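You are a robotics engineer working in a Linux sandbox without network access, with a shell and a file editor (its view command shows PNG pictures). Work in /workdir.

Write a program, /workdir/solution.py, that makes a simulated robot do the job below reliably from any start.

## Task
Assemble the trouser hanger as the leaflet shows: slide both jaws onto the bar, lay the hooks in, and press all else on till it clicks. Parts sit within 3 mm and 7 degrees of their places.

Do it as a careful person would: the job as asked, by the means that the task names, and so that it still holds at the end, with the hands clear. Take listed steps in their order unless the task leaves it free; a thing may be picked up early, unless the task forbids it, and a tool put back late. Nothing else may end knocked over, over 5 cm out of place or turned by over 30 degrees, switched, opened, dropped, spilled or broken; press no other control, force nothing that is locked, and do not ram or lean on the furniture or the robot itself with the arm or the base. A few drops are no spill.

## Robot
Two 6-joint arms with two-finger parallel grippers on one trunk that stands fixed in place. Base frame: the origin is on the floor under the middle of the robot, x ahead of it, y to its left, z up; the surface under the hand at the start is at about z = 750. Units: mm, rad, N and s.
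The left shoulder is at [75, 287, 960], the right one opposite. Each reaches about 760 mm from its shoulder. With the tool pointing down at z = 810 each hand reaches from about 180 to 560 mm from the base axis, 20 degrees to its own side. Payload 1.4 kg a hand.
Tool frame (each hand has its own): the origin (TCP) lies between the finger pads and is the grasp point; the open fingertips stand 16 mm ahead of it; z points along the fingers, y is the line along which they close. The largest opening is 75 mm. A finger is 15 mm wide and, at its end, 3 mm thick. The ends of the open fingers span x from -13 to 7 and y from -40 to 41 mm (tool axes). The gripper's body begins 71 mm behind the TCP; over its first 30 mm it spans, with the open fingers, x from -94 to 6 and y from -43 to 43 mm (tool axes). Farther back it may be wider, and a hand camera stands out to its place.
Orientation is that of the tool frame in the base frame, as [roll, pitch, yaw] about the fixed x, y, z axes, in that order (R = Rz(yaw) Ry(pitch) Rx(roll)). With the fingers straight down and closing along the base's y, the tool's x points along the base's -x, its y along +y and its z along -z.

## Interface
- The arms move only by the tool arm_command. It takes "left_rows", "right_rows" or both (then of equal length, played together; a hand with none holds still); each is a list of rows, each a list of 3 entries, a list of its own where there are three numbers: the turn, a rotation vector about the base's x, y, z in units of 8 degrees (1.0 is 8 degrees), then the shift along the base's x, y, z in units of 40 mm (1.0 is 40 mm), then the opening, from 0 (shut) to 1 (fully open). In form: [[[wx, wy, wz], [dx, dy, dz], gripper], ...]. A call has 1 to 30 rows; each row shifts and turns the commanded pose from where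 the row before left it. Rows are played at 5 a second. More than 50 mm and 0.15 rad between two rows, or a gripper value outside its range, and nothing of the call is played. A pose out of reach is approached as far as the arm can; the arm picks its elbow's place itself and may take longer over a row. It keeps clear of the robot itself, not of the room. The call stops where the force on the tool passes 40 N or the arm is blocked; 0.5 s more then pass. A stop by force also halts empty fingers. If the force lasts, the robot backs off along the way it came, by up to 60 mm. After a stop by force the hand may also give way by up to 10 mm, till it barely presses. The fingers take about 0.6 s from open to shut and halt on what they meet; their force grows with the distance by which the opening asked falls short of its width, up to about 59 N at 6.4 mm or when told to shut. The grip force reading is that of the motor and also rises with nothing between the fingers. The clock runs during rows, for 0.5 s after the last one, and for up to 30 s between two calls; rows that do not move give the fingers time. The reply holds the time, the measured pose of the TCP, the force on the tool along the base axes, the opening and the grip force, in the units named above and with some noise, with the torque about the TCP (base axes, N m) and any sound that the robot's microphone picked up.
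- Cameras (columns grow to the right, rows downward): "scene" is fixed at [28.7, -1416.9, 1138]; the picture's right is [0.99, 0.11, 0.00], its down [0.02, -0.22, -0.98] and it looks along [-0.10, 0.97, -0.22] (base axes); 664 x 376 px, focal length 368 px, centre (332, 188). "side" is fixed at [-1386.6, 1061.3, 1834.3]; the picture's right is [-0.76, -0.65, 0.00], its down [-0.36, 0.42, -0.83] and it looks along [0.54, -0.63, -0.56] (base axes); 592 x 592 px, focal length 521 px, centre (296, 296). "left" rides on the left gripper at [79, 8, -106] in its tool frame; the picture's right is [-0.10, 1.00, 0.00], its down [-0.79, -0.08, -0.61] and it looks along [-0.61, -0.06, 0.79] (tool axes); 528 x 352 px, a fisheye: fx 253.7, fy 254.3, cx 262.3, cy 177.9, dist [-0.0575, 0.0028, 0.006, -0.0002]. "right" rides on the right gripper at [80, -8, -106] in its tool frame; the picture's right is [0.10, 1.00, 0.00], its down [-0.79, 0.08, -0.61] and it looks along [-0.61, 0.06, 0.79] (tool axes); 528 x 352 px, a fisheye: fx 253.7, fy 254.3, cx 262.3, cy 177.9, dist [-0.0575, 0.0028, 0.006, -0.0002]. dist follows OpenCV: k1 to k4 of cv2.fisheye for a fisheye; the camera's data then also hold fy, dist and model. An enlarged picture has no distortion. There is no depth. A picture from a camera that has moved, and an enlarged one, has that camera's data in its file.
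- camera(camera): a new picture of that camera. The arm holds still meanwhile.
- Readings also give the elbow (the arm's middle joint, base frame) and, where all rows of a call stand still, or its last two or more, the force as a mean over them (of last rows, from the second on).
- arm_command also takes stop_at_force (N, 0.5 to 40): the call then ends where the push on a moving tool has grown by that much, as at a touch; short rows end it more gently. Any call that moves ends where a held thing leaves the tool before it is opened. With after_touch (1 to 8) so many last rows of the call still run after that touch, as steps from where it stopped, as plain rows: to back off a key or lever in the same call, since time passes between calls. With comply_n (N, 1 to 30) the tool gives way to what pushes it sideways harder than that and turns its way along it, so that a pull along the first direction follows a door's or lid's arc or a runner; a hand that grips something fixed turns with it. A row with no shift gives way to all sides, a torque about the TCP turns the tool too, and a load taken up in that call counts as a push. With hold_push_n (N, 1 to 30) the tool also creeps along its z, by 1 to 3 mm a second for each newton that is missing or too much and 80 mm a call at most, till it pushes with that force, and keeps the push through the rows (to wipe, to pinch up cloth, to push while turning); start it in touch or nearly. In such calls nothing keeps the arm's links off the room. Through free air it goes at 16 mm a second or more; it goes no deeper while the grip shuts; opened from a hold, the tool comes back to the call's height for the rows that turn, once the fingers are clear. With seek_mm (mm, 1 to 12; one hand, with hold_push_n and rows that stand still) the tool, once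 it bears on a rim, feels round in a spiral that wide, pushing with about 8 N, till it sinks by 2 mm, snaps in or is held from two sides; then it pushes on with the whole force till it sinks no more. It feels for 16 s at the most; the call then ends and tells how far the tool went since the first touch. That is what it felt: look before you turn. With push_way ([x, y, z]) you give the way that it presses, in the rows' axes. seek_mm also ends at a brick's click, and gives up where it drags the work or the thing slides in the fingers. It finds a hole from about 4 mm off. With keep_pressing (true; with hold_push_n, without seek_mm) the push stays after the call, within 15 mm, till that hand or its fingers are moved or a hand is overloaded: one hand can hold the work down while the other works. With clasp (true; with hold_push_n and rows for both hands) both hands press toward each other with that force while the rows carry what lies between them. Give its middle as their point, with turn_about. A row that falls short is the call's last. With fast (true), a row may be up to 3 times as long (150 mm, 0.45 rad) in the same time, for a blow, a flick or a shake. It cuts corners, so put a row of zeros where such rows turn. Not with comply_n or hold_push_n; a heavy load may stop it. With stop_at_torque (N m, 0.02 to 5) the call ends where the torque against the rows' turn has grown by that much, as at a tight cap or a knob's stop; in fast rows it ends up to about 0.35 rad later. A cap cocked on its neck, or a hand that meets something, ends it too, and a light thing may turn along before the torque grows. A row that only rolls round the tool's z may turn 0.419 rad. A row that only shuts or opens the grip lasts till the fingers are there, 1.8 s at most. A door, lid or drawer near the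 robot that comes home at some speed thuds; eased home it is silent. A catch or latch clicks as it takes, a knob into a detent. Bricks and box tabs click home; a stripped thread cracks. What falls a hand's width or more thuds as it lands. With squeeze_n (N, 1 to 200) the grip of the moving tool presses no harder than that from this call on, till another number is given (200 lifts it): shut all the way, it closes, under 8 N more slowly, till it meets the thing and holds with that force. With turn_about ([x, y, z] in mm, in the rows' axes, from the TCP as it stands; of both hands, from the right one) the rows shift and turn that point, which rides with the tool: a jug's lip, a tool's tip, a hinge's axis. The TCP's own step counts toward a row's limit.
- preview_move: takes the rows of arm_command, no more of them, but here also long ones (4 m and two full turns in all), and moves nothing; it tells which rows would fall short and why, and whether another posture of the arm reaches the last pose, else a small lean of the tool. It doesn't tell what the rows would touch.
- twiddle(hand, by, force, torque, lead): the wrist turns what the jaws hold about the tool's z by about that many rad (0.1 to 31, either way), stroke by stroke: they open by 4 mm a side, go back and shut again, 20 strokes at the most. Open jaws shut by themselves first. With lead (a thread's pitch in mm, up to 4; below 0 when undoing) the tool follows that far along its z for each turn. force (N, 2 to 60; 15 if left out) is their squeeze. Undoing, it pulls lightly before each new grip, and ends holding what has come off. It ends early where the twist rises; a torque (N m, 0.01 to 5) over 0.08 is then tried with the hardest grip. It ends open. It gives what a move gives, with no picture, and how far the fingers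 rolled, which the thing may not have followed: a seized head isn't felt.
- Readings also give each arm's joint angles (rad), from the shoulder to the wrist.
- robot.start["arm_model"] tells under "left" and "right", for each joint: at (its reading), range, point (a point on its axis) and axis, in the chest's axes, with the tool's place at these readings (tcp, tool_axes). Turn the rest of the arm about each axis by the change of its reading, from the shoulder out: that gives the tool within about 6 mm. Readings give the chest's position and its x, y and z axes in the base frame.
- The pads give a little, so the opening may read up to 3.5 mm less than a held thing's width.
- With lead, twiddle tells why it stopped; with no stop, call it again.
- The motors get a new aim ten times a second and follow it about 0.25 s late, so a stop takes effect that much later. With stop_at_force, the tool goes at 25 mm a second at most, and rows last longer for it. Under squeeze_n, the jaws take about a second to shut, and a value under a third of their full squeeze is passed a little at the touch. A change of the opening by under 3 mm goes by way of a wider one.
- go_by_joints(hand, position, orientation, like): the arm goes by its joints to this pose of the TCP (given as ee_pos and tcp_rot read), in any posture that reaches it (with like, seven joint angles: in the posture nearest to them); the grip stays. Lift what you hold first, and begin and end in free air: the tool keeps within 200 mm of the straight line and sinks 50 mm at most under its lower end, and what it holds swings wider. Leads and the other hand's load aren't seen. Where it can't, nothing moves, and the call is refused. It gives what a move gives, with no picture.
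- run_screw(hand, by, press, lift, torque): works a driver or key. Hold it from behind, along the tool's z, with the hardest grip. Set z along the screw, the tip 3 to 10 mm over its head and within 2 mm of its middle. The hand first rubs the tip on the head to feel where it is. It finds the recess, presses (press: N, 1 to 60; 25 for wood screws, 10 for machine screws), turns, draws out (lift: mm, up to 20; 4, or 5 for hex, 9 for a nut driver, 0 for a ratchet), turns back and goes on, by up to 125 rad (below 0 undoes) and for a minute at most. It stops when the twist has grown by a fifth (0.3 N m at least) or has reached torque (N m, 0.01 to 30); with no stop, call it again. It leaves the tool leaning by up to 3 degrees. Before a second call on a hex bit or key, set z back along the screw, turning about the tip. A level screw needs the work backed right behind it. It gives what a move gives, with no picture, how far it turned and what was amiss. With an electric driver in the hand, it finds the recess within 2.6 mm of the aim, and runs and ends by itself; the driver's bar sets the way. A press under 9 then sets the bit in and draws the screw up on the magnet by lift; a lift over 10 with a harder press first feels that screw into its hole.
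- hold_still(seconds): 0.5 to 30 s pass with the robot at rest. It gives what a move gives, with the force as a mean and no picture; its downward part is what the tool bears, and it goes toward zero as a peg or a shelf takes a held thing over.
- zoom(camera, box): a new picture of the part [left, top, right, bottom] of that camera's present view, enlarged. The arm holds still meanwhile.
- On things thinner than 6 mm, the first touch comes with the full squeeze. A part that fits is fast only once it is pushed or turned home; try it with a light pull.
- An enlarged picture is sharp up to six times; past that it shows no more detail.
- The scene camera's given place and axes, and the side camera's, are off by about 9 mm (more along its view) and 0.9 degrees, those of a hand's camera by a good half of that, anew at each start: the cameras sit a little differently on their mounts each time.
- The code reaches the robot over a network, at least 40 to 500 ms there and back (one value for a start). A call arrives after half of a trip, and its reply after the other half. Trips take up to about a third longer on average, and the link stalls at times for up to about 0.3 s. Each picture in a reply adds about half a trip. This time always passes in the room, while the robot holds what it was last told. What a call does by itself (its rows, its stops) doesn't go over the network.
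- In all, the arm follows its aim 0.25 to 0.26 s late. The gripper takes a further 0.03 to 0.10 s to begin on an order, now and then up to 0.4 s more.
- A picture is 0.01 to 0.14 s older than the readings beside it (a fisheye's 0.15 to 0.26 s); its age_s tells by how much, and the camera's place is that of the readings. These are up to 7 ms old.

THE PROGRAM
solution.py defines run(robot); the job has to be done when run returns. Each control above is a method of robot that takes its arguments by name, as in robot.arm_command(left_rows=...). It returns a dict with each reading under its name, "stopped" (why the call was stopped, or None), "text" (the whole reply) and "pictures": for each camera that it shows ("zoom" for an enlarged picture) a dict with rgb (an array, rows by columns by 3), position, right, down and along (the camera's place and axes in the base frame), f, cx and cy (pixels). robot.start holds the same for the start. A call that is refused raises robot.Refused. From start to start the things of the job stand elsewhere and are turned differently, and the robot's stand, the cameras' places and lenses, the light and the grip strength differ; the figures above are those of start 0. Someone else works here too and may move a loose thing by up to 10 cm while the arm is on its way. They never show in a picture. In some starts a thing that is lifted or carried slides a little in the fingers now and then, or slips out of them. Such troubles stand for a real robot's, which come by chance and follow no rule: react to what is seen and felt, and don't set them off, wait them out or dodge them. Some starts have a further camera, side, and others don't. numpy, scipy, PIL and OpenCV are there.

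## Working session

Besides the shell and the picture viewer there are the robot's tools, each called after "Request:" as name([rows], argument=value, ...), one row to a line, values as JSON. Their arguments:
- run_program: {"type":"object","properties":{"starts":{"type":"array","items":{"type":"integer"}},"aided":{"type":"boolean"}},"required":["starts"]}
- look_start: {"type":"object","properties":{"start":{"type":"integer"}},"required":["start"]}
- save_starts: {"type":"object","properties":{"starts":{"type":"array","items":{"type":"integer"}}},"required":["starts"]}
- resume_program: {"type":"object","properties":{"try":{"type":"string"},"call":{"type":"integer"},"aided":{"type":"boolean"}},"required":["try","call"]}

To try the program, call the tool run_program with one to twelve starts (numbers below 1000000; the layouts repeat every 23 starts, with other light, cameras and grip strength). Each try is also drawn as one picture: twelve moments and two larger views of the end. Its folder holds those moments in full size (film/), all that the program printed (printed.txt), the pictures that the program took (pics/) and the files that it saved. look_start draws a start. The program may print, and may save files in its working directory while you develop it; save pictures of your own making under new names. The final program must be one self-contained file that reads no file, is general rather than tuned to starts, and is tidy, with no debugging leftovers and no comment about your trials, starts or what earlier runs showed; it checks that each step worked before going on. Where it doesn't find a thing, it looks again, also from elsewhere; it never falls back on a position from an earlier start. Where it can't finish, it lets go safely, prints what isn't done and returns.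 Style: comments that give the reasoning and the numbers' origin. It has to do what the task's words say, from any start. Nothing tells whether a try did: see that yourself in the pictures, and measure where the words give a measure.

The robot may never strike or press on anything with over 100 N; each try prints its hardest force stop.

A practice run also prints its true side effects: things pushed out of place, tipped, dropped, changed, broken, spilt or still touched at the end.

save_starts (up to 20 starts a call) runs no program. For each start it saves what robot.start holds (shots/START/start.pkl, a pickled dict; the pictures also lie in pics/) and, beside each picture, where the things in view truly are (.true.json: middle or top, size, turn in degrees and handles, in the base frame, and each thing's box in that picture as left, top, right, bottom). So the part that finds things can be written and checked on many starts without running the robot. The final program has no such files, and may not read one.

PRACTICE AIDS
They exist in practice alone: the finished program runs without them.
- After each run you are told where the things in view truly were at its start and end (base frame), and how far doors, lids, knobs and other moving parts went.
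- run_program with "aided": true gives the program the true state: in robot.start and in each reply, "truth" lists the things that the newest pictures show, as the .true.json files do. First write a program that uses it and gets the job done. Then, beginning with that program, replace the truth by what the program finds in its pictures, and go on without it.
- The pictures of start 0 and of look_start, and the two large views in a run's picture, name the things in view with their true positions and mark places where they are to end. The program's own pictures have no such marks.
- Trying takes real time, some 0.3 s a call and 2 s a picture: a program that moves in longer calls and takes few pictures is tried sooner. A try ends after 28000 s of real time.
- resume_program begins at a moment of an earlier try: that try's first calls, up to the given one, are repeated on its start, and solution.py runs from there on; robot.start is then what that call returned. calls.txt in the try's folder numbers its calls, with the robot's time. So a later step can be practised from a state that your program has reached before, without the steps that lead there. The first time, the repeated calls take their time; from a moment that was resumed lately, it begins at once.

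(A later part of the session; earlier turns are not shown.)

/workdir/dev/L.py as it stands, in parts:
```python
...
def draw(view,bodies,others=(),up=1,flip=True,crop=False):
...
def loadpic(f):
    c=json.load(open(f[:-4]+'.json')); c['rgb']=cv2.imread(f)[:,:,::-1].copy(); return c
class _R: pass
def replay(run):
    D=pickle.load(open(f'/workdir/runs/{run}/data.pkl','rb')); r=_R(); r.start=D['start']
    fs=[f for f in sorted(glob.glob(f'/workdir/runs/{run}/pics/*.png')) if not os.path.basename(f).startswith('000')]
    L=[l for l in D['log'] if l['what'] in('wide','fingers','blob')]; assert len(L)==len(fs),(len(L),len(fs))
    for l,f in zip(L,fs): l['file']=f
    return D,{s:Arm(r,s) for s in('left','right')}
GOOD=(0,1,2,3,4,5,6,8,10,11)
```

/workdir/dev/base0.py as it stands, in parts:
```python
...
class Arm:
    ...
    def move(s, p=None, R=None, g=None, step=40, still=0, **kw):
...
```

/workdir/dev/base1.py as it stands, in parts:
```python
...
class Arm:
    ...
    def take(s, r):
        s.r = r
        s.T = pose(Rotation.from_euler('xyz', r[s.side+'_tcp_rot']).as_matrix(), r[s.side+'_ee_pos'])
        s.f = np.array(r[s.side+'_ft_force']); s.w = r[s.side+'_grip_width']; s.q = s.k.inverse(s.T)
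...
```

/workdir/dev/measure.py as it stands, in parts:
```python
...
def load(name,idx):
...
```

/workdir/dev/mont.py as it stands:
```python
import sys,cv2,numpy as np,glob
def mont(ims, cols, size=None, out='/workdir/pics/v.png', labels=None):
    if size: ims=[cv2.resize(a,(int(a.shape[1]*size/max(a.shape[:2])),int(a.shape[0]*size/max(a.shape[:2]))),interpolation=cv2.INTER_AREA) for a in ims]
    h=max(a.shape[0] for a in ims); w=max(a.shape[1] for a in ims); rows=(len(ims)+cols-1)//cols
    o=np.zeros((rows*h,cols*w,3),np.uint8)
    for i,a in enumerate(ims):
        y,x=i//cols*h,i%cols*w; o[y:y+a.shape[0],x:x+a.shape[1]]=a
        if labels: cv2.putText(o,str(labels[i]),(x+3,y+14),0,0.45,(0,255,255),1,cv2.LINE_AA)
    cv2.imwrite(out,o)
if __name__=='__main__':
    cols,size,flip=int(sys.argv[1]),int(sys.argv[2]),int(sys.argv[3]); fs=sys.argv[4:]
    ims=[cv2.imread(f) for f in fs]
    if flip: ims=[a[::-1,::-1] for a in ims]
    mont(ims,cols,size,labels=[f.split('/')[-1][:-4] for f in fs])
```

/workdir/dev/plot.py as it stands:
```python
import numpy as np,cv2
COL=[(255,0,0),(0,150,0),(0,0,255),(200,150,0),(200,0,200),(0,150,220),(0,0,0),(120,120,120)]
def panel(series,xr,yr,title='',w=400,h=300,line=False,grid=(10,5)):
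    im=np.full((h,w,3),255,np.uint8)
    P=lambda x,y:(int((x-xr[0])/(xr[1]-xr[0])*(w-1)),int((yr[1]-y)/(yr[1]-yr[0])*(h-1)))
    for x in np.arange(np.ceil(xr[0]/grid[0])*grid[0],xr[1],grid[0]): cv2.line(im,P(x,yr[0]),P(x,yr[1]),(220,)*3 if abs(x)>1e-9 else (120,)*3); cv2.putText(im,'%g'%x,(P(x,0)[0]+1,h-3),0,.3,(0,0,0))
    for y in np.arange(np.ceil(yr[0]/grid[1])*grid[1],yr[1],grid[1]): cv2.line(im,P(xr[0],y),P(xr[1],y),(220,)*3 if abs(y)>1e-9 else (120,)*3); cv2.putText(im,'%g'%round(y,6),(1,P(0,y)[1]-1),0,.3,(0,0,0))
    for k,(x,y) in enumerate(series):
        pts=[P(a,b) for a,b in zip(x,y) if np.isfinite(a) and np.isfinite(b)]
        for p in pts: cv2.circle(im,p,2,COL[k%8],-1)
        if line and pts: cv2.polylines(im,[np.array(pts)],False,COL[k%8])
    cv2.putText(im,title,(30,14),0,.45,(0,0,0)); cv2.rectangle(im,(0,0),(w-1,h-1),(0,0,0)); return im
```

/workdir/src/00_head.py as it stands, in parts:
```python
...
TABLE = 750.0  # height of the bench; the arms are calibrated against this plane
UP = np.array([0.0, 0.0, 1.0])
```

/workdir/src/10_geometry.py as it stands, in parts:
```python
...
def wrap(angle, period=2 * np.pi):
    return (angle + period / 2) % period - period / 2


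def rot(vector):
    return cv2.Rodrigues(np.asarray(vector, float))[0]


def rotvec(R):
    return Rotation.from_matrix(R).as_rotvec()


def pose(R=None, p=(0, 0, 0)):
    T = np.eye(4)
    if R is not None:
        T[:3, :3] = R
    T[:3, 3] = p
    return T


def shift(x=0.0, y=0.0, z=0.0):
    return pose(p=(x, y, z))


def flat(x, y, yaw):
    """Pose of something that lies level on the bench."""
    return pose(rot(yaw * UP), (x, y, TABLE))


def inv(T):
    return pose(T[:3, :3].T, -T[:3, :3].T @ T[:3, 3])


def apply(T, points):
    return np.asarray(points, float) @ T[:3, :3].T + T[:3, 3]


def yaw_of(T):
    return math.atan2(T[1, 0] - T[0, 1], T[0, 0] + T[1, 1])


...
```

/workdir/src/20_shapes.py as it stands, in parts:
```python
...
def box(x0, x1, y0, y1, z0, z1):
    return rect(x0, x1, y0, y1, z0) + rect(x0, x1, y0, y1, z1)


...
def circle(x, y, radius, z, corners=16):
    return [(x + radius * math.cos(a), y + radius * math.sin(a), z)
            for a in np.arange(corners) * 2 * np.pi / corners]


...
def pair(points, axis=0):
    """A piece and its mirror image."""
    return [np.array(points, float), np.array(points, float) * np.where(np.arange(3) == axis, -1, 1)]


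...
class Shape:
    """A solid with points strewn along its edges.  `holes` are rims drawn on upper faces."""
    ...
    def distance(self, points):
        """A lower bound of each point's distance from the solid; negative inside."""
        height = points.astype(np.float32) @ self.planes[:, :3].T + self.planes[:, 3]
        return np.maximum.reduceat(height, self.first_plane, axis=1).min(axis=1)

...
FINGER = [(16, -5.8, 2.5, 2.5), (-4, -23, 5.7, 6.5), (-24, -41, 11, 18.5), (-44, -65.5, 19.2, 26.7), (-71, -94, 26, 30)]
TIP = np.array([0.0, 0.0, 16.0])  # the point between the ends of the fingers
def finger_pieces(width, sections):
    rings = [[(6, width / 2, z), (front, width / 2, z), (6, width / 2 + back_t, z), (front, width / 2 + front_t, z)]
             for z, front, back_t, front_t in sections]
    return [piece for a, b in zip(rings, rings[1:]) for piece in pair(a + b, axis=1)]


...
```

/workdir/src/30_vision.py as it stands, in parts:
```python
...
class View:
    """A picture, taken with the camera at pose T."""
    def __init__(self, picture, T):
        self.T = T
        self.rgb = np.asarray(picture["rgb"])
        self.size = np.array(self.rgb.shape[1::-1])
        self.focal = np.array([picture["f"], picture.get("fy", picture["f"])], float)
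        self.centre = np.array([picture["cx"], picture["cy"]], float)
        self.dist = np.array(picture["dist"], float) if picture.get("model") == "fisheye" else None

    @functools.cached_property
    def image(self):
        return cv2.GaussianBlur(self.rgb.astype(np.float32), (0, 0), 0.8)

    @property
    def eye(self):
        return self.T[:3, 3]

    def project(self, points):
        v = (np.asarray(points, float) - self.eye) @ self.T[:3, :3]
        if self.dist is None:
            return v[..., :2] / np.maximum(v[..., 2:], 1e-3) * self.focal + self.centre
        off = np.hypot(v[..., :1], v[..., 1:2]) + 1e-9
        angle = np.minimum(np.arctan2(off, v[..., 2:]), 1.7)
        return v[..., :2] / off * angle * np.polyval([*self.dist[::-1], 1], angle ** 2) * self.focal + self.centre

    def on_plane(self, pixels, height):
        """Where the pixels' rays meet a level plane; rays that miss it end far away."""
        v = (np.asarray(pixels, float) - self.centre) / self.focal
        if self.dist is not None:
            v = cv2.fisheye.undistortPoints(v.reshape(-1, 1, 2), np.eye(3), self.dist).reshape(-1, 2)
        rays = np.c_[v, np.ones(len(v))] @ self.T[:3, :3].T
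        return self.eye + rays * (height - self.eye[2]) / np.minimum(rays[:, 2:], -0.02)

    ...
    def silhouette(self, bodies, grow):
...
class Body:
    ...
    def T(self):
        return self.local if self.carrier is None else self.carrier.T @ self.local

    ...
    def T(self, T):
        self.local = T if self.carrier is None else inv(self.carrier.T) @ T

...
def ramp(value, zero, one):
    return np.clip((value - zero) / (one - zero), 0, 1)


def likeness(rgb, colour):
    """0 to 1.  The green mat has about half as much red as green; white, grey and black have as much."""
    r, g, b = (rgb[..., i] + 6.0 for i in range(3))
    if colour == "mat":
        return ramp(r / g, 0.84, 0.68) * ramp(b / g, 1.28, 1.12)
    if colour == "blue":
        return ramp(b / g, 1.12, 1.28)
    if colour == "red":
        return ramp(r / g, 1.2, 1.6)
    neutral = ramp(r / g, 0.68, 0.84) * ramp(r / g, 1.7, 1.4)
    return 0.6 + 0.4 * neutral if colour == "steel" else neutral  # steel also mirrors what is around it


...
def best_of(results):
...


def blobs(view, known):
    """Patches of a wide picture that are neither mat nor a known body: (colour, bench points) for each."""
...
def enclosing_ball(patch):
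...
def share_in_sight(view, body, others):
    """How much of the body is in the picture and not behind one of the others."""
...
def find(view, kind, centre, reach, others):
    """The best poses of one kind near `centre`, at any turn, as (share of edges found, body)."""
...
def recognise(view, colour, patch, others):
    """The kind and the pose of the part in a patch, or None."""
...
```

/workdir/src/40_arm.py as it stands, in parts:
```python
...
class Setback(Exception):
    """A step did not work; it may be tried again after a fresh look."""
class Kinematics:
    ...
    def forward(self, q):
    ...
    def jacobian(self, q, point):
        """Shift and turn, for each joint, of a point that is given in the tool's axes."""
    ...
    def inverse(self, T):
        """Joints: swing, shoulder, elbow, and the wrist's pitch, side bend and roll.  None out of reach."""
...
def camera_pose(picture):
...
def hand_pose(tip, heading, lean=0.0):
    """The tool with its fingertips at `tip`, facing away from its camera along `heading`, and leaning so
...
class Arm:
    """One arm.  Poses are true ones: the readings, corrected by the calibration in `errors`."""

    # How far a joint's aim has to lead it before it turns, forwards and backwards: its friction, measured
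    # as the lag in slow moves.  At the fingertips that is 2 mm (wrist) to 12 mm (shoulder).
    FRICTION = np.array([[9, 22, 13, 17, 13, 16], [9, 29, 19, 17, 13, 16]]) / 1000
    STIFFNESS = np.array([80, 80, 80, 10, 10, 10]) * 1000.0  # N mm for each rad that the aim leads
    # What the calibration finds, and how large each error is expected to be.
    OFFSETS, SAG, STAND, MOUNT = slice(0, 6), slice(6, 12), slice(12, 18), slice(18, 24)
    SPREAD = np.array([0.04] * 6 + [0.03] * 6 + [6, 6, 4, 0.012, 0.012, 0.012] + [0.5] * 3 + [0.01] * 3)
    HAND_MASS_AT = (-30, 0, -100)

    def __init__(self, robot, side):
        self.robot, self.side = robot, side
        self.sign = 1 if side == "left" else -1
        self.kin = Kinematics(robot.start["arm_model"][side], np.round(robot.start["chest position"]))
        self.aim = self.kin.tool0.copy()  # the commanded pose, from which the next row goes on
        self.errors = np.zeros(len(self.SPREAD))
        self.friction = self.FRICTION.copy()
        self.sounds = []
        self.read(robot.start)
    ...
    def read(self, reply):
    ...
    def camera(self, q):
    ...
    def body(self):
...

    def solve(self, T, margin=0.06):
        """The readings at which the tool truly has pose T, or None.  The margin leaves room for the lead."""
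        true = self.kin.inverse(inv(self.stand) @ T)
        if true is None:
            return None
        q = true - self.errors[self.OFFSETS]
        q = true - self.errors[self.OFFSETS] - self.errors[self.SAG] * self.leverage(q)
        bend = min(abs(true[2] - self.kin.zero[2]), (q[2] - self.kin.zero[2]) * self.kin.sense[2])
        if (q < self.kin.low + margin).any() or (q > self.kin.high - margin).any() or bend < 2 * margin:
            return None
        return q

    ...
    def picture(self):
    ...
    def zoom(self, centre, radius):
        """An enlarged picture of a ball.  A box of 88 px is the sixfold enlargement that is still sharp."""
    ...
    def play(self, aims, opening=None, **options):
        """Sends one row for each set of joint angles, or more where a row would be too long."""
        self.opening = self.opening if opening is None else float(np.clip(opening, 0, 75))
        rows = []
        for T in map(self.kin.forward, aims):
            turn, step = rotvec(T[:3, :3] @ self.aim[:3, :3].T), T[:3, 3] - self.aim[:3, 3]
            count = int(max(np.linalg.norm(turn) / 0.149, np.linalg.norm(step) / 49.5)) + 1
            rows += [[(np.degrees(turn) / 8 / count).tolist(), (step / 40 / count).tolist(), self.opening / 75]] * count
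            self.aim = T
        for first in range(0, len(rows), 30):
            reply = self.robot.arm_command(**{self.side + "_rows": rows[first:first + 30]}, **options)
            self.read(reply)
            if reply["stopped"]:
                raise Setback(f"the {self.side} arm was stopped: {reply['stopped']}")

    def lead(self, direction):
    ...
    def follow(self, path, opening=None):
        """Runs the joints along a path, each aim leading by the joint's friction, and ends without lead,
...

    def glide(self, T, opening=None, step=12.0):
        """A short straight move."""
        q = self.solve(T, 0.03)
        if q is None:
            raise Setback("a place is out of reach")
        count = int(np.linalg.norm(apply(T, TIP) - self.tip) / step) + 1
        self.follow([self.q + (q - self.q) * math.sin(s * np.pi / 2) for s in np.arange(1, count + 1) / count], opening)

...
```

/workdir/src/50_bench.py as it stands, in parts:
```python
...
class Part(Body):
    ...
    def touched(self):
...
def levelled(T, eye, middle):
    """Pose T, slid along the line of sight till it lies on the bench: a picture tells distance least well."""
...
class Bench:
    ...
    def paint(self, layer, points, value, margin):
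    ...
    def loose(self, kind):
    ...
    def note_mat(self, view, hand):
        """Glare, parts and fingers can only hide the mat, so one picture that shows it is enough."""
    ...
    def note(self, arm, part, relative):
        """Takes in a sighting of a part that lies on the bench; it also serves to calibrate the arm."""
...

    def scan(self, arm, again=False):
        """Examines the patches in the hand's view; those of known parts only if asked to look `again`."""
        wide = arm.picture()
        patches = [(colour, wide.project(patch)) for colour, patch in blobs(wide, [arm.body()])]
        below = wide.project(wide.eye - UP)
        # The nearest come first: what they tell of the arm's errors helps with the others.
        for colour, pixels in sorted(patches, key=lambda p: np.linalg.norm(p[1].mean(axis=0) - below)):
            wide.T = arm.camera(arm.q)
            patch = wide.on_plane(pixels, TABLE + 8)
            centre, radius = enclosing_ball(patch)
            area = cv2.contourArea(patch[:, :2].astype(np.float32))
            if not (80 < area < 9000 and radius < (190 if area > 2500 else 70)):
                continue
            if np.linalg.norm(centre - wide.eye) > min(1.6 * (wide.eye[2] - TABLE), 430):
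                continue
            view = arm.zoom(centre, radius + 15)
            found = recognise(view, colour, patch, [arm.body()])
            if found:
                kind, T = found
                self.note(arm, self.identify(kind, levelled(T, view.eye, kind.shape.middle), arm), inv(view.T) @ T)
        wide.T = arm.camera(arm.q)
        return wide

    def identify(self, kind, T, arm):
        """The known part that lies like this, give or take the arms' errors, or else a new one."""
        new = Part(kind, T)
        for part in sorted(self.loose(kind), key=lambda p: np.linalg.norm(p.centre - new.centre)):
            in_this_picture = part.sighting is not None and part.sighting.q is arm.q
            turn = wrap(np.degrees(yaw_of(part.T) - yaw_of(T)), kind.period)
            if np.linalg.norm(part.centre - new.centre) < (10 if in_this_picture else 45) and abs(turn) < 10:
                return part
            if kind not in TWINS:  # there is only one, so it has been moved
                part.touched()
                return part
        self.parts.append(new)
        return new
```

View /workdir/pics/v.png

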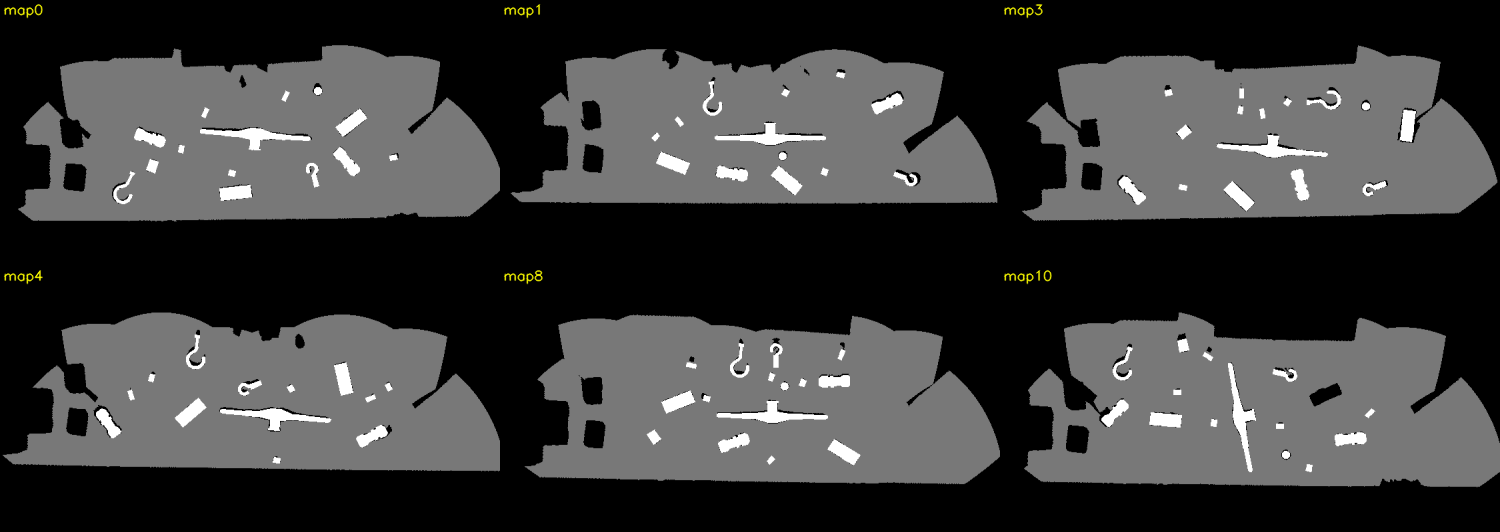

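```bash
cd /workdir; cat > /tmp/b.py <<'E'
exec(open('/workdir/dev/L.py').read())
ims=[];lab=[];S=[]
for s in GOOD:
    D,A=replay(f'011_start{s}'); tr=[t for t in D['start']['truth'] if 'jaw' in t['name']]
    for l in D['log']:
        if l['what']!='blob' or l['colour']!='blue': continue
        c,r=enclosing_ball(l['P'])
        if r<35 or min(np.linalg.norm(t['centre']-c) for t in tr)>45: continue
        a=A[l['side']]; a.q=l['q']; v=View(loadpic(l['file']),a.camera(a.q)); F=find(v,JAW,c,21,[a.body()]); sh=best_of(F)[0] if F else 0; S.append(sh)
        if sh<0.8: ims.append(draw(v,[best_of(F)[1]] if F else [],[a.body()])); lab.append('%d %.2f'%(s,sh))
print(len(S),np.percentile(S,[0,10,25,50,90]),len(ims)); mont(ims[:8],4,380,labels=lab)
E
python3 /tmp/b.py
```

```text
58 [0.   0.   0.78 0.85 0.97] 19
```

View /workdir/pics/v.png

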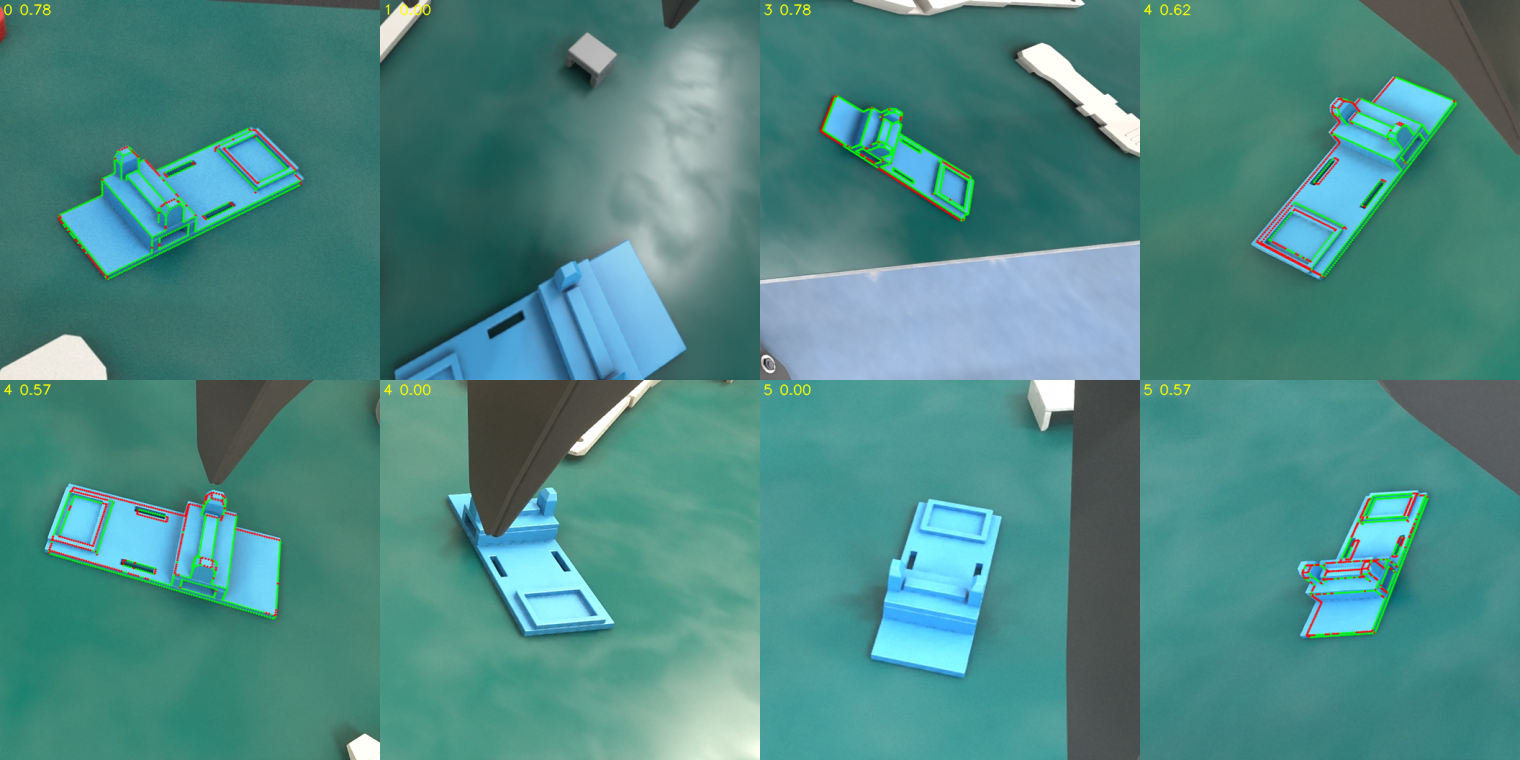

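```bash
cd /workdir; python3 - <<'E'
s=open('src/30_vision.py').read()
s=s.replace('''    if colour == "mat":
        return ramp(r / g, 0.84, 0.68) * ramp(b / g, 1.28, 1.12)
    if colour == "blue":
        return ramp(b / g, 1.12, 1.28)
''','''    if colour == "mat":
        return ramp(r / g, 0.84, 0.68) * (1 - likeness(rgb, "blue"))
    if colour == "blue":  # in a bright picture its blue is clipped, and it pales
        return np.maximum(ramp(b / g, 1.14, 1.3), ramp(b, 195, 225) * ramp(b - r, 45, 70) * ramp(b - g, 3, 16))
''')
open('src/30_vision.py','w').write(s)
E
python3 /tmp/b.py
cat > /tmp/c.py <<'E'
exec(open('/workdir/dev/L.py').read())
for s in GOOD:
    D,A=replay(f'011_start{s}'); o=[]
    for side in A:
        M=[]
        for l in D['log']:
            if l['what']=='blob' and l['side']==side:
                im=cv2.imread(l['file'])[::8,::8,::-1].reshape(-1,3)+6.; m=im[(im[:,0]/im[:,1]<0.8)&(im[:,2]/im[:,1]<1.25)]
                if len(m)>2500: M.append([np.median(m[:,0]/m[:,1]),np.median(m[:,2]/m[:,1]),np.median(m[:,1])])
        o.append(np.percentile(M,[0,100],axis=0).T.ravel())
    print(s,*o)
E
python3 /tmp/c.py
```

```text
58 [0.   0.81 0.84 0.91 0.98] 5
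0 [  0.41   0.53   0.97   1.    98.   137.  ] [  0.42   0.56   0.93   0.95  97.   138.  ]
1 [  0.4    0.56   0.95   0.97  99.   136.  ] [  0.43   0.55   0.94   0.95  86.   134.  ]
2 [  0.41   0.51   1.     1.02  85.   114.  ] [  0.4    0.5    0.98   1.    86.   134.  ]
3 [  0.44   0.55   0.95   0.97  90.   132.  ] [  0.4    0.53   1.     1.02 100.   140.  ]
4 [  0.5    0.58   0.86   0.88 101.   163.  ] [  0.41   0.57   0.93   0.94 116.   156.  ]
5 [  0.43   0.52   0.97   0.99 101.   159.  ] [  0.38   0.51   1.01   1.03  94.   151.  ]
6 [  0.42   0.54   0.98   1.    82.   106.  ] [ 0.39  0.55  0.95  0.97 73.   97.  ]
8 [  0.42   0.78   0.96   1.18  92.   170.  ] [  0.4    0.55   0.93   0.96  89.   142.  ]
10 [  0.41   0.53   0.97   1.    98.   150.  ] [  0.44   0.58   0.9    0.91  97.   146.  ]
11 [  0.4    0.52   0.99   1.01  84.   136.  ] [  0.4    0.51   1.02   1.03  91.   160.  ]
```

```bash
cd /workdir; cat > /tmp/b.py <<'E'
exec(open('/workdir/dev/L.py').read())
D=pickle.load(open(f'runs/010_start8/data.pkl','rb')); S=[s for s in D['shots'] if s['name']=='scene']; ims=[]
r=_R(); r.start=D['start']; a=Arm(r,'left')
for s in S[:2]:
    v=View(s['zoom'],camera_pose(s['zoom'])); T=s['TL']; k=1.5 if v.dist is None else 2.2
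    im=cv2.resize((255*(v.rgb[:,:,::-1]/255.)**0.6).astype(np.uint8),None,fx=k,fy=k,interpolation=cv2.INTER_CUBIC)
    sh=Shape('black',finger_pieces(45,FINGER)+[box(-98, 8, -64, 64, -85, -71)],spacing=4)
    for p in v.project(apply(T,sh.points))*k: cv2.circle(im,tuple(p.astype(int)),1,(0,255,0),-1)
    for p in v.project(apply(T@a.mount,Shape('black',[box(-21,21,-21,21,-25,0)],spacing=3).points))*k: cv2.circle(im,tuple(p.astype(int)),1,(0,0,255),-1)
    ims.append(im if v.dist is None else im[:,200:1000][::-1,::-1])
mont(ims,2,700)
E
python3 /tmp/b.py
```

```text
(no output)
```

View /workdir/pics/v.png

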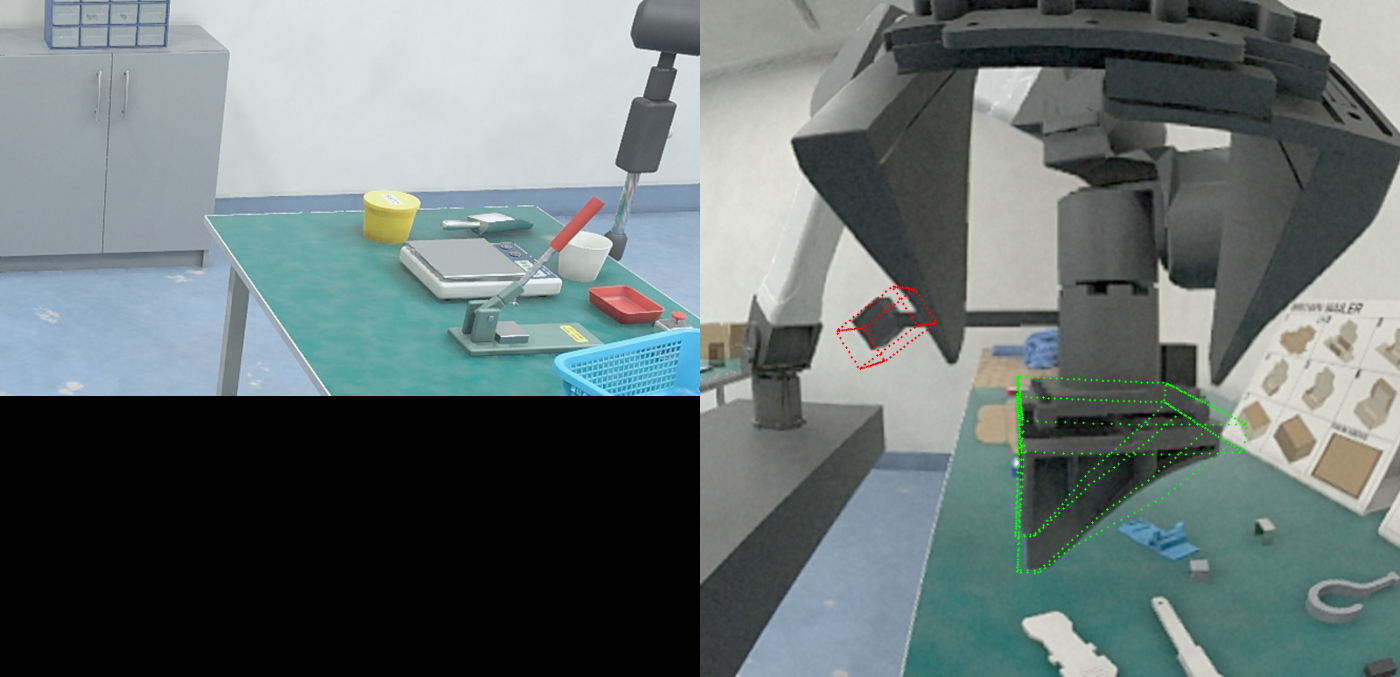

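```bash
cd /workdir/src; python3 - <<'E'
s=open('40_arm.py').read()
s=s[:s.index('    def glide(')]+'''    def joints_for(self, T):
        q = self.solve(T, 0.03)
        if q is None:
            raise Setback(f"a place is out of the {self.side} arm's reach")
        return q

    def glide(self, T, opening=None, step=9.0):
        """A short, nearly straight move.  It ends some 2 mm off, since friction varies."""
        q = self.joints_for(T)
        count = int(max(np.linalg.norm(apply(T, TIP) - self.tip) / step, np.abs(q - self.q).max() / 0.07)) + 1
        self.follow([self.q + (q - self.q) * math.sin(s * np.pi / 2) for s in np.arange(1, count + 1) / count], opening)

    def travel(self, T, opening=None, load=(TIP,), floor=TABLE):
        """A long move by the joints.  The lowest point of hand and `load` keeps an even height above `floor`."""
        start, end = self.q, self.joints_for(T)
        points = np.vstack([load, self.camera_box.corners])

        def lowest(q):
            return apply(self.tool(q), points)[:, 2].min()

        heights = lowest(start), lowest(end)
        count = int(max(np.abs(end - start) / [0.07, 0.07, 0.11, 0.1, 0.1, 0.1])) + 2
        path = []
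        for k in range(1, count):
            s = k / count - 0.4 * math.sin(2 * np.pi * k / count) / (2 * np.pi)
            q = start + (end - start) * s
            height = max(np.interp(s, (0, 1), heights), floor)
            for _ in range(2):
                q = q + (height - lowest(q)) / (self.kin.jacobian(q, TIP)[2] @ self.RAISE) * self.RAISE
            path.append(np.clip(q, self.kin.low + 0.03, self.kin.high - 0.03))
        self.follow(path + [end], opening)

    def trim(self, goal, point, level, height, degrees):
        """Brings a point of the tool to where it is in the pose `goal`, within the three tolerances.

        A short pulse past its friction turns one joint by a few mrad while all others stick.  The wrist's
        joints have the finest steps, so they do all but the height, which the shoulder does.
        """
        boost = np.full(6, 1.35)  # measured: a pulse moves a joint by 0.4 of what exceeds 1.35 times its friction
        for _ in range(16):
            T = self.T
            miss = np.r_[apply(goal, point) - apply(T, point), rotvec(goal[:3, :3] @ T[:3, :3].T)[2]]
            wrong = np.abs(miss) > [np.inf, np.inf, height, np.radians(degrees)]
            if np.linalg.norm(miss[:2]) < level and not wrong.any():
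                return
            rows = [0, 1] + [2] * int(wrong[2]) + [3] * int(wrong[3])
            joints = [3, 4] + [1] * int(wrong[2]) + [5] * int(wrong[3])
            J = self.kin.jacobian(self.q, point)[[0, 1, 2, 5]]
            step = np.zeros(6)
            step[joints] = np.clip(np.linalg.lstsq(J[np.ix_(rows, joints)], miss[rows], rcond=None)[0], -0.02, 0.02)
            step[3:5] *= np.linalg.norm(J[:2, 3:5], axis=0) * np.abs(step[3:5]) > 0.5 * level
            before = self.q
            self.play([before + boost * self.lead(np.sign(step)) + 2.0 * step, before])
            done = np.divide(self.q - before, step, out=np.ones(6), where=step != 0)
            boost += np.where(done < 0.3, 0.12, np.where(done > 1.6, -0.15, 0))

    def tap(self, depth):
        """Lowers the hand by about `depth` with the shoulder alone, or taps with some 5 N on what is there.
        Returns how far it sank."""
        before, start = self.tip[2], self.q
        turn = 1.45 * self.friction[0, 1] - 2.5 * depth / self.kin.jacobian(start, TIP)[2, 1]
        self.play([start + turn * np.eye(6)[1], start])
        return before - self.tip[2]

    def push(self, force, point=TIP):
        """The leads with which the joints press down on what the hand touches, none of them giving way."""
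        return -force * self.kin.jacobian(self.q, point)[2] / self.STIFFNESS + self.lead(np.eye(6)[1])

    def press(self, force, point=TIP):
        self.play([self.q + self.push(share * force, point) for share in (0.15, 0.4, 0.7, 1, 1, 1, 0.5)] + [self.q])

    def fingers(self, opening):
        self.play([self.q] * 3, opening)

    def recover(self):
        """After a stop the aim is unknown; a move to a named pose, well above, sets it anew."""
        self.read(self.robot.arm_command(**{self.side + "_rows": [[[0, 0, 0], [0, 0, 0.4], self.opening / 75]] * 4}))
        self.aim = self.kin.forward(self.q)
        self.read(self.robot.go_by_joints(hand=self.side, position=self.aim[:3, 3].tolist(),
                                          orientation=Rotation.from_matrix(self.aim[:3, :3]).as_euler("xyz").tolist()))
'''
s=s.replace('''    HAND_MASS_AT = (-30, 0, -100)
''','''    HAND_MASS_AT = (-30, 0, -100)
    RAISE = np.array([0, -1, 0, 1, 0, 0])  # the shoulder lifts, and the wrist keeps the hand's pitch
''')
s=s.replace('''    def solve(self''','''    @functools.cached_property
    def camera_box(self):
        return Shape("black", [apply(self.mount, box(-16, 16, -16, 16, -28, 2))], spacing=6)

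    def strain(self, T):
        """A quick measure of how near the joints' limits pose T is; infinite if too near for corrections."""
        true = self.kin.inverse(inv(self.stand) @ T)
        if true is None:
            return np.inf
        q = true - self.errors[self.OFFSETS]
        bend = min(true[2], q[2]) - self.kin.zero[2]
        room = min((q - self.kin.low).min(), (self.kin.high - q).min(), bend - 0.22)
        return 0.1 / room if room > 0.12 else np.inf

    def solve(self''')
s=s.replace('''            if reply["stopped"]:
''','''            self.sounds += [line for line in reply["text"].splitlines() if "click" in line or "thud" in line]
            if reply["stopped"]:
                self.recover()
''')
open('40_arm.py','w').write(s)

s=open('50_bench.py').read()
a=s.index('    def scan('); 
s=s[:a]+'''    def scan(self, arm, again=False):
        """Examines the patches in the hand's view; those of known parts only if asked to look `again`."""
        wide = arm.picture()
        if not again:
            self.forget_absent(wide, arm.body())
        known = [arm.body()] + ([] if again else self.parts)
        patches = [(colour, wide.project(patch)) for colour, patch in blobs(wide, known)]
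        below = wide.project(wide.eye - UP)
        # The nearest come first: what they tell of the arm's errors helps with the others.
        for colour, pixels in sorted(patches, key=lambda p: np.linalg.norm(p[1].mean(axis=0) - below)):
            wide.T = arm.camera(arm.q)
            patch = wide.on_plane(pixels, TABLE + 8)
            centre, radius = enclosing_ball(patch)
            area = cv2.contourArea(patch[:, :2].astype(np.float32))
            part_sized = 80 < area < 9000 and radius < (190 if area > 2500 else 70)
            if not part_sized or np.linalg.norm(centre - wide.eye) > min(1.8 * (wide.eye[2] - TABLE), 430):
                continue
            view = arm.zoom(centre, radius + 15)
            found = recognise(view, colour, patch, [arm.body()])
            if found:
                kind, T = found
                part = self.identify(Part(kind, levelled(T, view.eye, kind.shape.middle)), arm)
                if part is not None:
                    self.note(arm, part, inv(view.T) @ T)
        wide.T = arm.camera(arm.q)
        if not again:
            self.note_mat(wide, arm.body())
        return wide

    def forget_absent(self, view, hand):
        """Drops the loose parts in whose places the picture shows bare mat."""
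        mat = likeness(view.image, "mat")
        for part in [p for p in self.parts if p.seat is None and p.kind is not FRAME]:
            if np.linalg.norm(part.centre - view.eye) < 350 and share_in_sight(view, part, [hand]) > 0.9 \\
                    and (mat[view.silhouette([part], 1)] > 0.5).mean() > (0.97 if part.kind is SPRING else 0.8):
                self.parts.remove(part)

    def identify(self, new, arm):
        """The known part that lies like the new one, give or take the arms' errors; else the new one itself,
        or None if it is only a piece of a larger part."""
        for part in sorted(self.loose(new.kind), key=lambda p: np.linalg.norm(p.centre - new.centre)):
            in_this_picture = part.sighting is not None and part.sighting.q is arm.q
            turn = wrap(np.degrees(yaw_of(part.T) - yaw_of(new.T)), new.kind.period)
            if np.linalg.norm(part.centre - new.centre) < (10 if in_this_picture else 45) and abs(turn) < 10:
                return part
            if new.kind not in TWINS:  # there is only one, so it has been moved
                part.touched()
                return part
        for part in list(self.parts):
            small, large = sorted((part, new), key=lambda p: p.shape.radius)
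            if (large.shape.distance(apply(inv(large.T) @ small.T, small.shape.points[::5])) < 1).mean() > 0.15:
                if small is new or part.seat is not None:
                    return None
                self.parts.remove(part)
        self.parts.append(new)
        return new
'''
open('50_bench.py','w').write(s)
E
cat > 55_leaflet.py <<'E'
# --------------------------------------------------------------------------------------
# The hanger as the leaflet shows it
# --------------------------------------------------------------------------------------

class Seat:
    """A part's place, at `position` in the frame's axes, or in those of the jaw in the seat `on`.

    `key` is the point of the part that has to meet its mate, and `entries` are the heights above the seat
    at which it meets a rim on its way down.  `force` presses it home.
    """

    def __init__(self, kind, position, entries=(), force=0.0, key=(0, 0, 0), on=None):
        self.kind, self.local, self.entries, self.force, self.on = kind, shift(*position), entries, force, on
        self.key = np.array(key, float)
        self.in_frame = self.local if on is None else on.local @ self.local
        self.part = None

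    def __str__(self):
        return self.kind.name + {-1: " on the left", 0: "", 1: " on the right"}[int(np.sign(self.in_frame[0, 3]))]


# The places along the bar are scaled from the leaflet's view from above by the bar's 332 mm.
JAW_PLACE, STOP_PLACE, BAR_END = 118.0, 155.0, 166.0
JAW_START = BAR_END + 18 + 3  # half a jaw and a small gap beyond the bar's end
CLICK_FORCE = 24.0


def leaflet_steps():
    """Steps 2 to 7 of the leaflet.  Within one of these lists the order is free."""
    jaws = [Seat(JAW, (side * JAW_PLACE, 0, 0)) for side in (-1, 1)]
    return [
        [Seat(SMALL_HOOK, (0, 0, 0), (16.5, 9.3))],
        [Seat(LARGE_HOOK, (0, 0, 0), (9.3,), key=(0, 22, 3))],
        [Seat(BUTTON, (0, 0, 11.9), (7.2,), CLICK_FORCE)],
        [Seat(COVER, (0, 27.5, 1.1), (10.7,), CLICK_FORCE)],
        jaws,
        [Seat(PAD, (0, -52, 2.5), (2.5,), CLICK_FORCE, on=jaw) for jaw in jaws]
        + [Seat(STOP, (side * STOP_PLACE, 0, 0), (8.5,), CLICK_FORCE) for side in (-1, 1)],
        [Seat(LEVER, (0, 0, 10.7), (8.0,), CLICK_FORCE, key=(0, 0, 4), on=jaw) for jaw in jaws],
        [Seat(SPRING, (0, -24, 0), (18.3, 2.5), CLICK_FORCE, on=jaw) for jaw in jaws],
    ]
E
cat > 60_plan.py <<'E'
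# --------------------------------------------------------------------------------------
# Planning: which hand takes a part how, and where it is put down if it has to be gripped anew
# --------------------------------------------------------------------------------------

LEANS = (-20, -10, 0, 10, 20, 28, 35, 40, 45)  # degrees; beyond 45 the hand's camera would touch the bench
SEATING_LEANS = (-10, 0, 10, 20)  # steep enough to press with, and to look down on the joint
SPARE_OPENING = 13.0  # how much wider than the part the fingers open

Grip = collections.namedtuple("Grip", "arm hold lean tool")  # `tool` is the tool's pose in the part's axes
Option = collections.namedtuple("Option", "cost grip T blockers")  # a grip on the part when that has pose T


@functools.lru_cache(maxsize=None)
def grips_of(arm, name):
    kind = next(kind for kind in KINDS if kind.name == name)
    grips = []
    for hold, side, lean in itertools.product(kind.holds, (90, -90) if kind.period == 360 else (90,), LEANS):
        heading, slope = np.radians(hold.closing + side), math.sin(np.radians(lean))
        # Leaning raises one corner of the 12 mm fingertip and moves the middle of what still overlaps the part.
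        ahead = np.array([math.cos(heading), math.sin(heading), 0]) * (8 * slope - 1)
        tip = np.array([hold.x, hold.y, hold.z + 5 * abs(slope)]) + ahead
        grips.append(Grip(arm, hold, lean, hand_pose(tip, heading, np.radians(lean))))
    return grips


def equal_poses(kind, T):
    return [T @ pose(rot(np.radians(turn) * UP)) for turn in range(0, 360, kind.period)]


@functools.lru_cache(maxsize=None)
def hand_points(arm, width):
    """Points all over the underside of a hand whose fingers move between `width` and wider."""
    fingers = [Shape("black", finger_pieces(w, FINGER[:3]), spacing=4).points for w in (width, width + SPARE_OPENING)]
    return np.vstack(fingers + [Shape("black", [box(-96, 8, -64, 64, -80, -71)], spacing=10).points,
                                arm.camera_box.points])


class Relief:
    """How high things stand on the bench, cell by cell, and which part it is."""

    MARGIN = 2.5  # around every part, for the errors of a move

    def __init__(self, bench, without=()):
        self.bench = bench
        self.parts = [part for part in bench.parts if part not in without]
        mat = bench.mat.copy()
        for part in bench.parts:  # what a part covers or shades is mat too
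            bench.paint(mat, apply(part.T, part.shape.corners), 1, 4 + part.shape.high[2] / 2)
        self.mat = mat = cv2.morphologyEx(mat, cv2.MORPH_CLOSE, np.ones((5, 5), np.uint8))
        # What is not mat and lies behind mat is some other thing.  Its height is unknown, so it is taken to
        # rise from its rim as steeply as a propped-up leaflet does.
        other = ((mat == 0) & (np.cumsum(mat, axis=0) > 5)).astype(np.uint8)
        self.height = other * (10 + 1.7 * bench.CELL * cv2.distanceTransform(other, cv2.DIST_L2, 3))
        self.owner = np.full(mat.shape, -1, np.int32)
        pieces = [(apply(part.T, piece), k) for k, part in enumerate(self.parts) for piece in part.shape.pieces]
        for points, k in sorted(pieces, key=lambda piece: piece[0][:, 2].max()):
            bench.paint(self.height, points, float(points[:, 2].max() - TABLE), self.MARGIN)
            bench.paint(self.owner, points, k, self.MARGIN)

    @functools.cached_property
    def room(self):
        free = ((self.mat > 0) & (self.height == 0)).astype(np.uint8)
        return self.bench.CELL * cv2.distanceTransform(free, cv2.DIST_L2, 3)

    def room_around(self, points):
        return self.room[self.bench.cells(points)].min()

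    def blockers(self, points):
        """The parts that the points would touch; None among them stands for something else."""
        cells = self.bench.cells(points)
        height = self.height[cells]
        return {self.parts[k] if k >= 0 else None
                for k in set(self.owner[cells][(height > 0) & (points[:, 2] - TABLE < height + 4)])}

    def option(self, grip, poses):
        """The best way to use the grip on a part that has one of the (equal) poses, or None."""
        options = []
        for strain, T in sorted(((grip.arm.strain(T @ grip.tool), T) for T in poses), key=lambda pair: pair[0]):
            tool = T @ grip.tool
            if strain == np.inf or apply(tool, grip.arm.camera_box.corners)[:, 2].min() < TABLE + 10:
                break
            blockers = self.blockers(apply(tool, hand_points(grip.arm, grip.hold.width)))
            if all(part is not None and part.seat is None and part.kind is not FRAME for part in blockers):
                cost = strain + ((grip.lean + 3) / 20) ** 2 + (0 if grip.hold.seats else 0.7) + 10 * len(blockers)
                options.append(Option(cost, grip, T, blockers))
                if not blockers:
                    break
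        return min(options, key=lambda option: option.cost, default=None)

    def options(self, kind, T, seating=False):
        poses = equal_poses(kind, T)
        grips = [grip for arm in self.bench.arms for grip in grips_of(arm, kind.name)
                 if not seating or (grip.hold.seats and grip.lean in SEATING_LEANS)]
        return sorted(filter(None, (self.option(grip, poses) for grip in grips)), key=lambda option: option.cost)


def direct_way(takes, leaves):
    """The cheapest two options that share a grip, or None."""
    pairs = [(take, leave) for take in takes for leave in leaves if take.grip is leave.grip]
    return min(pairs, key=lambda pair: pair[0].cost + 2 * pair[1].cost, default=None)


def varied(options):
    """The two best options for each arm, hold and side."""
    groups = collections.defaultdict(list)
    for option in options:
        groups[option.grip.arm, option.grip.hold, tuple(option.grip.tool[:2, 1].round())].append(option)
    return [option for group in groups.values() for option in group[:2]]


def stopover(relief, part, takes, leaves, reserved):
    """A free spot to which one of the options `takes` can bring the part, and from which, if possible, one
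    of the grips in `leaves` can go on.  Returns the options for taking it up and for putting it down."""
    takes = sorted(varied(takes), key=lambda option: option.cost)[:8]
    leaves = sorted(varied(leaves), key=lambda option: option.cost)[:6]
    goal = leaves[0].T[:3, 3] if leaves else part.centre
    outline = part.shape.points[::len(part.shape.points) // 80]
    spots = np.array([(x, y, TABLE) for x in range(250, 600, 22) for y in range(-440, 441, 22)])
    room = np.where(reserved[relief.bench.cells(spots)], 0, relief.room[relief.bench.cells(spots)])
    costs = (np.linalg.norm(spots - part.centre, axis=1) + np.linalg.norm(spots - goal, axis=1)) / 300 + 30 / (room + 1)
    best = (np.inf, None)
    for spot_cost, (x, y, _) in sorted(zip(costs[room > 30], map(tuple, spots[room > 30])))[:90]:
        for yaw in np.radians(np.arange(0, part.kind.period, 20)):
            T = flat(x, y, yaw) @ shift(*-part.shape.middle[:2])
            points = apply(T, outline)
            if spot_cost + takes[0].cost + min(o.cost for o in takes) - 10 * len(takes[0].blockers) > best[0] \
                    or relief.room_around(points) < 16 or reserved[relief.bench.cells(points)].any():
                continue
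            poses = equal_poses(part.kind, T)
            way = direct_way(takes, list(filter(None, (relief.option(take.grip, poses) for take in takes))))
            if way is None or way[1].blockers:
                continue
            onward = direct_way(list(filter(None, (relief.option(leave.grip, poses) for leave in leaves))), leaves)
            # If no grip can go on from any spot, one that both arms reach gives the most choice next time.
            rest = onward[0].cost + 2 * onward[1].cost if onward else 20 + math.hypot(x - 300, y) / 30
            best = min(best, (spot_cost + way[0].cost + way[1].cost + rest, way), key=lambda pair: pair[0])
    return best[1]
E
```

```text
(no output)
```

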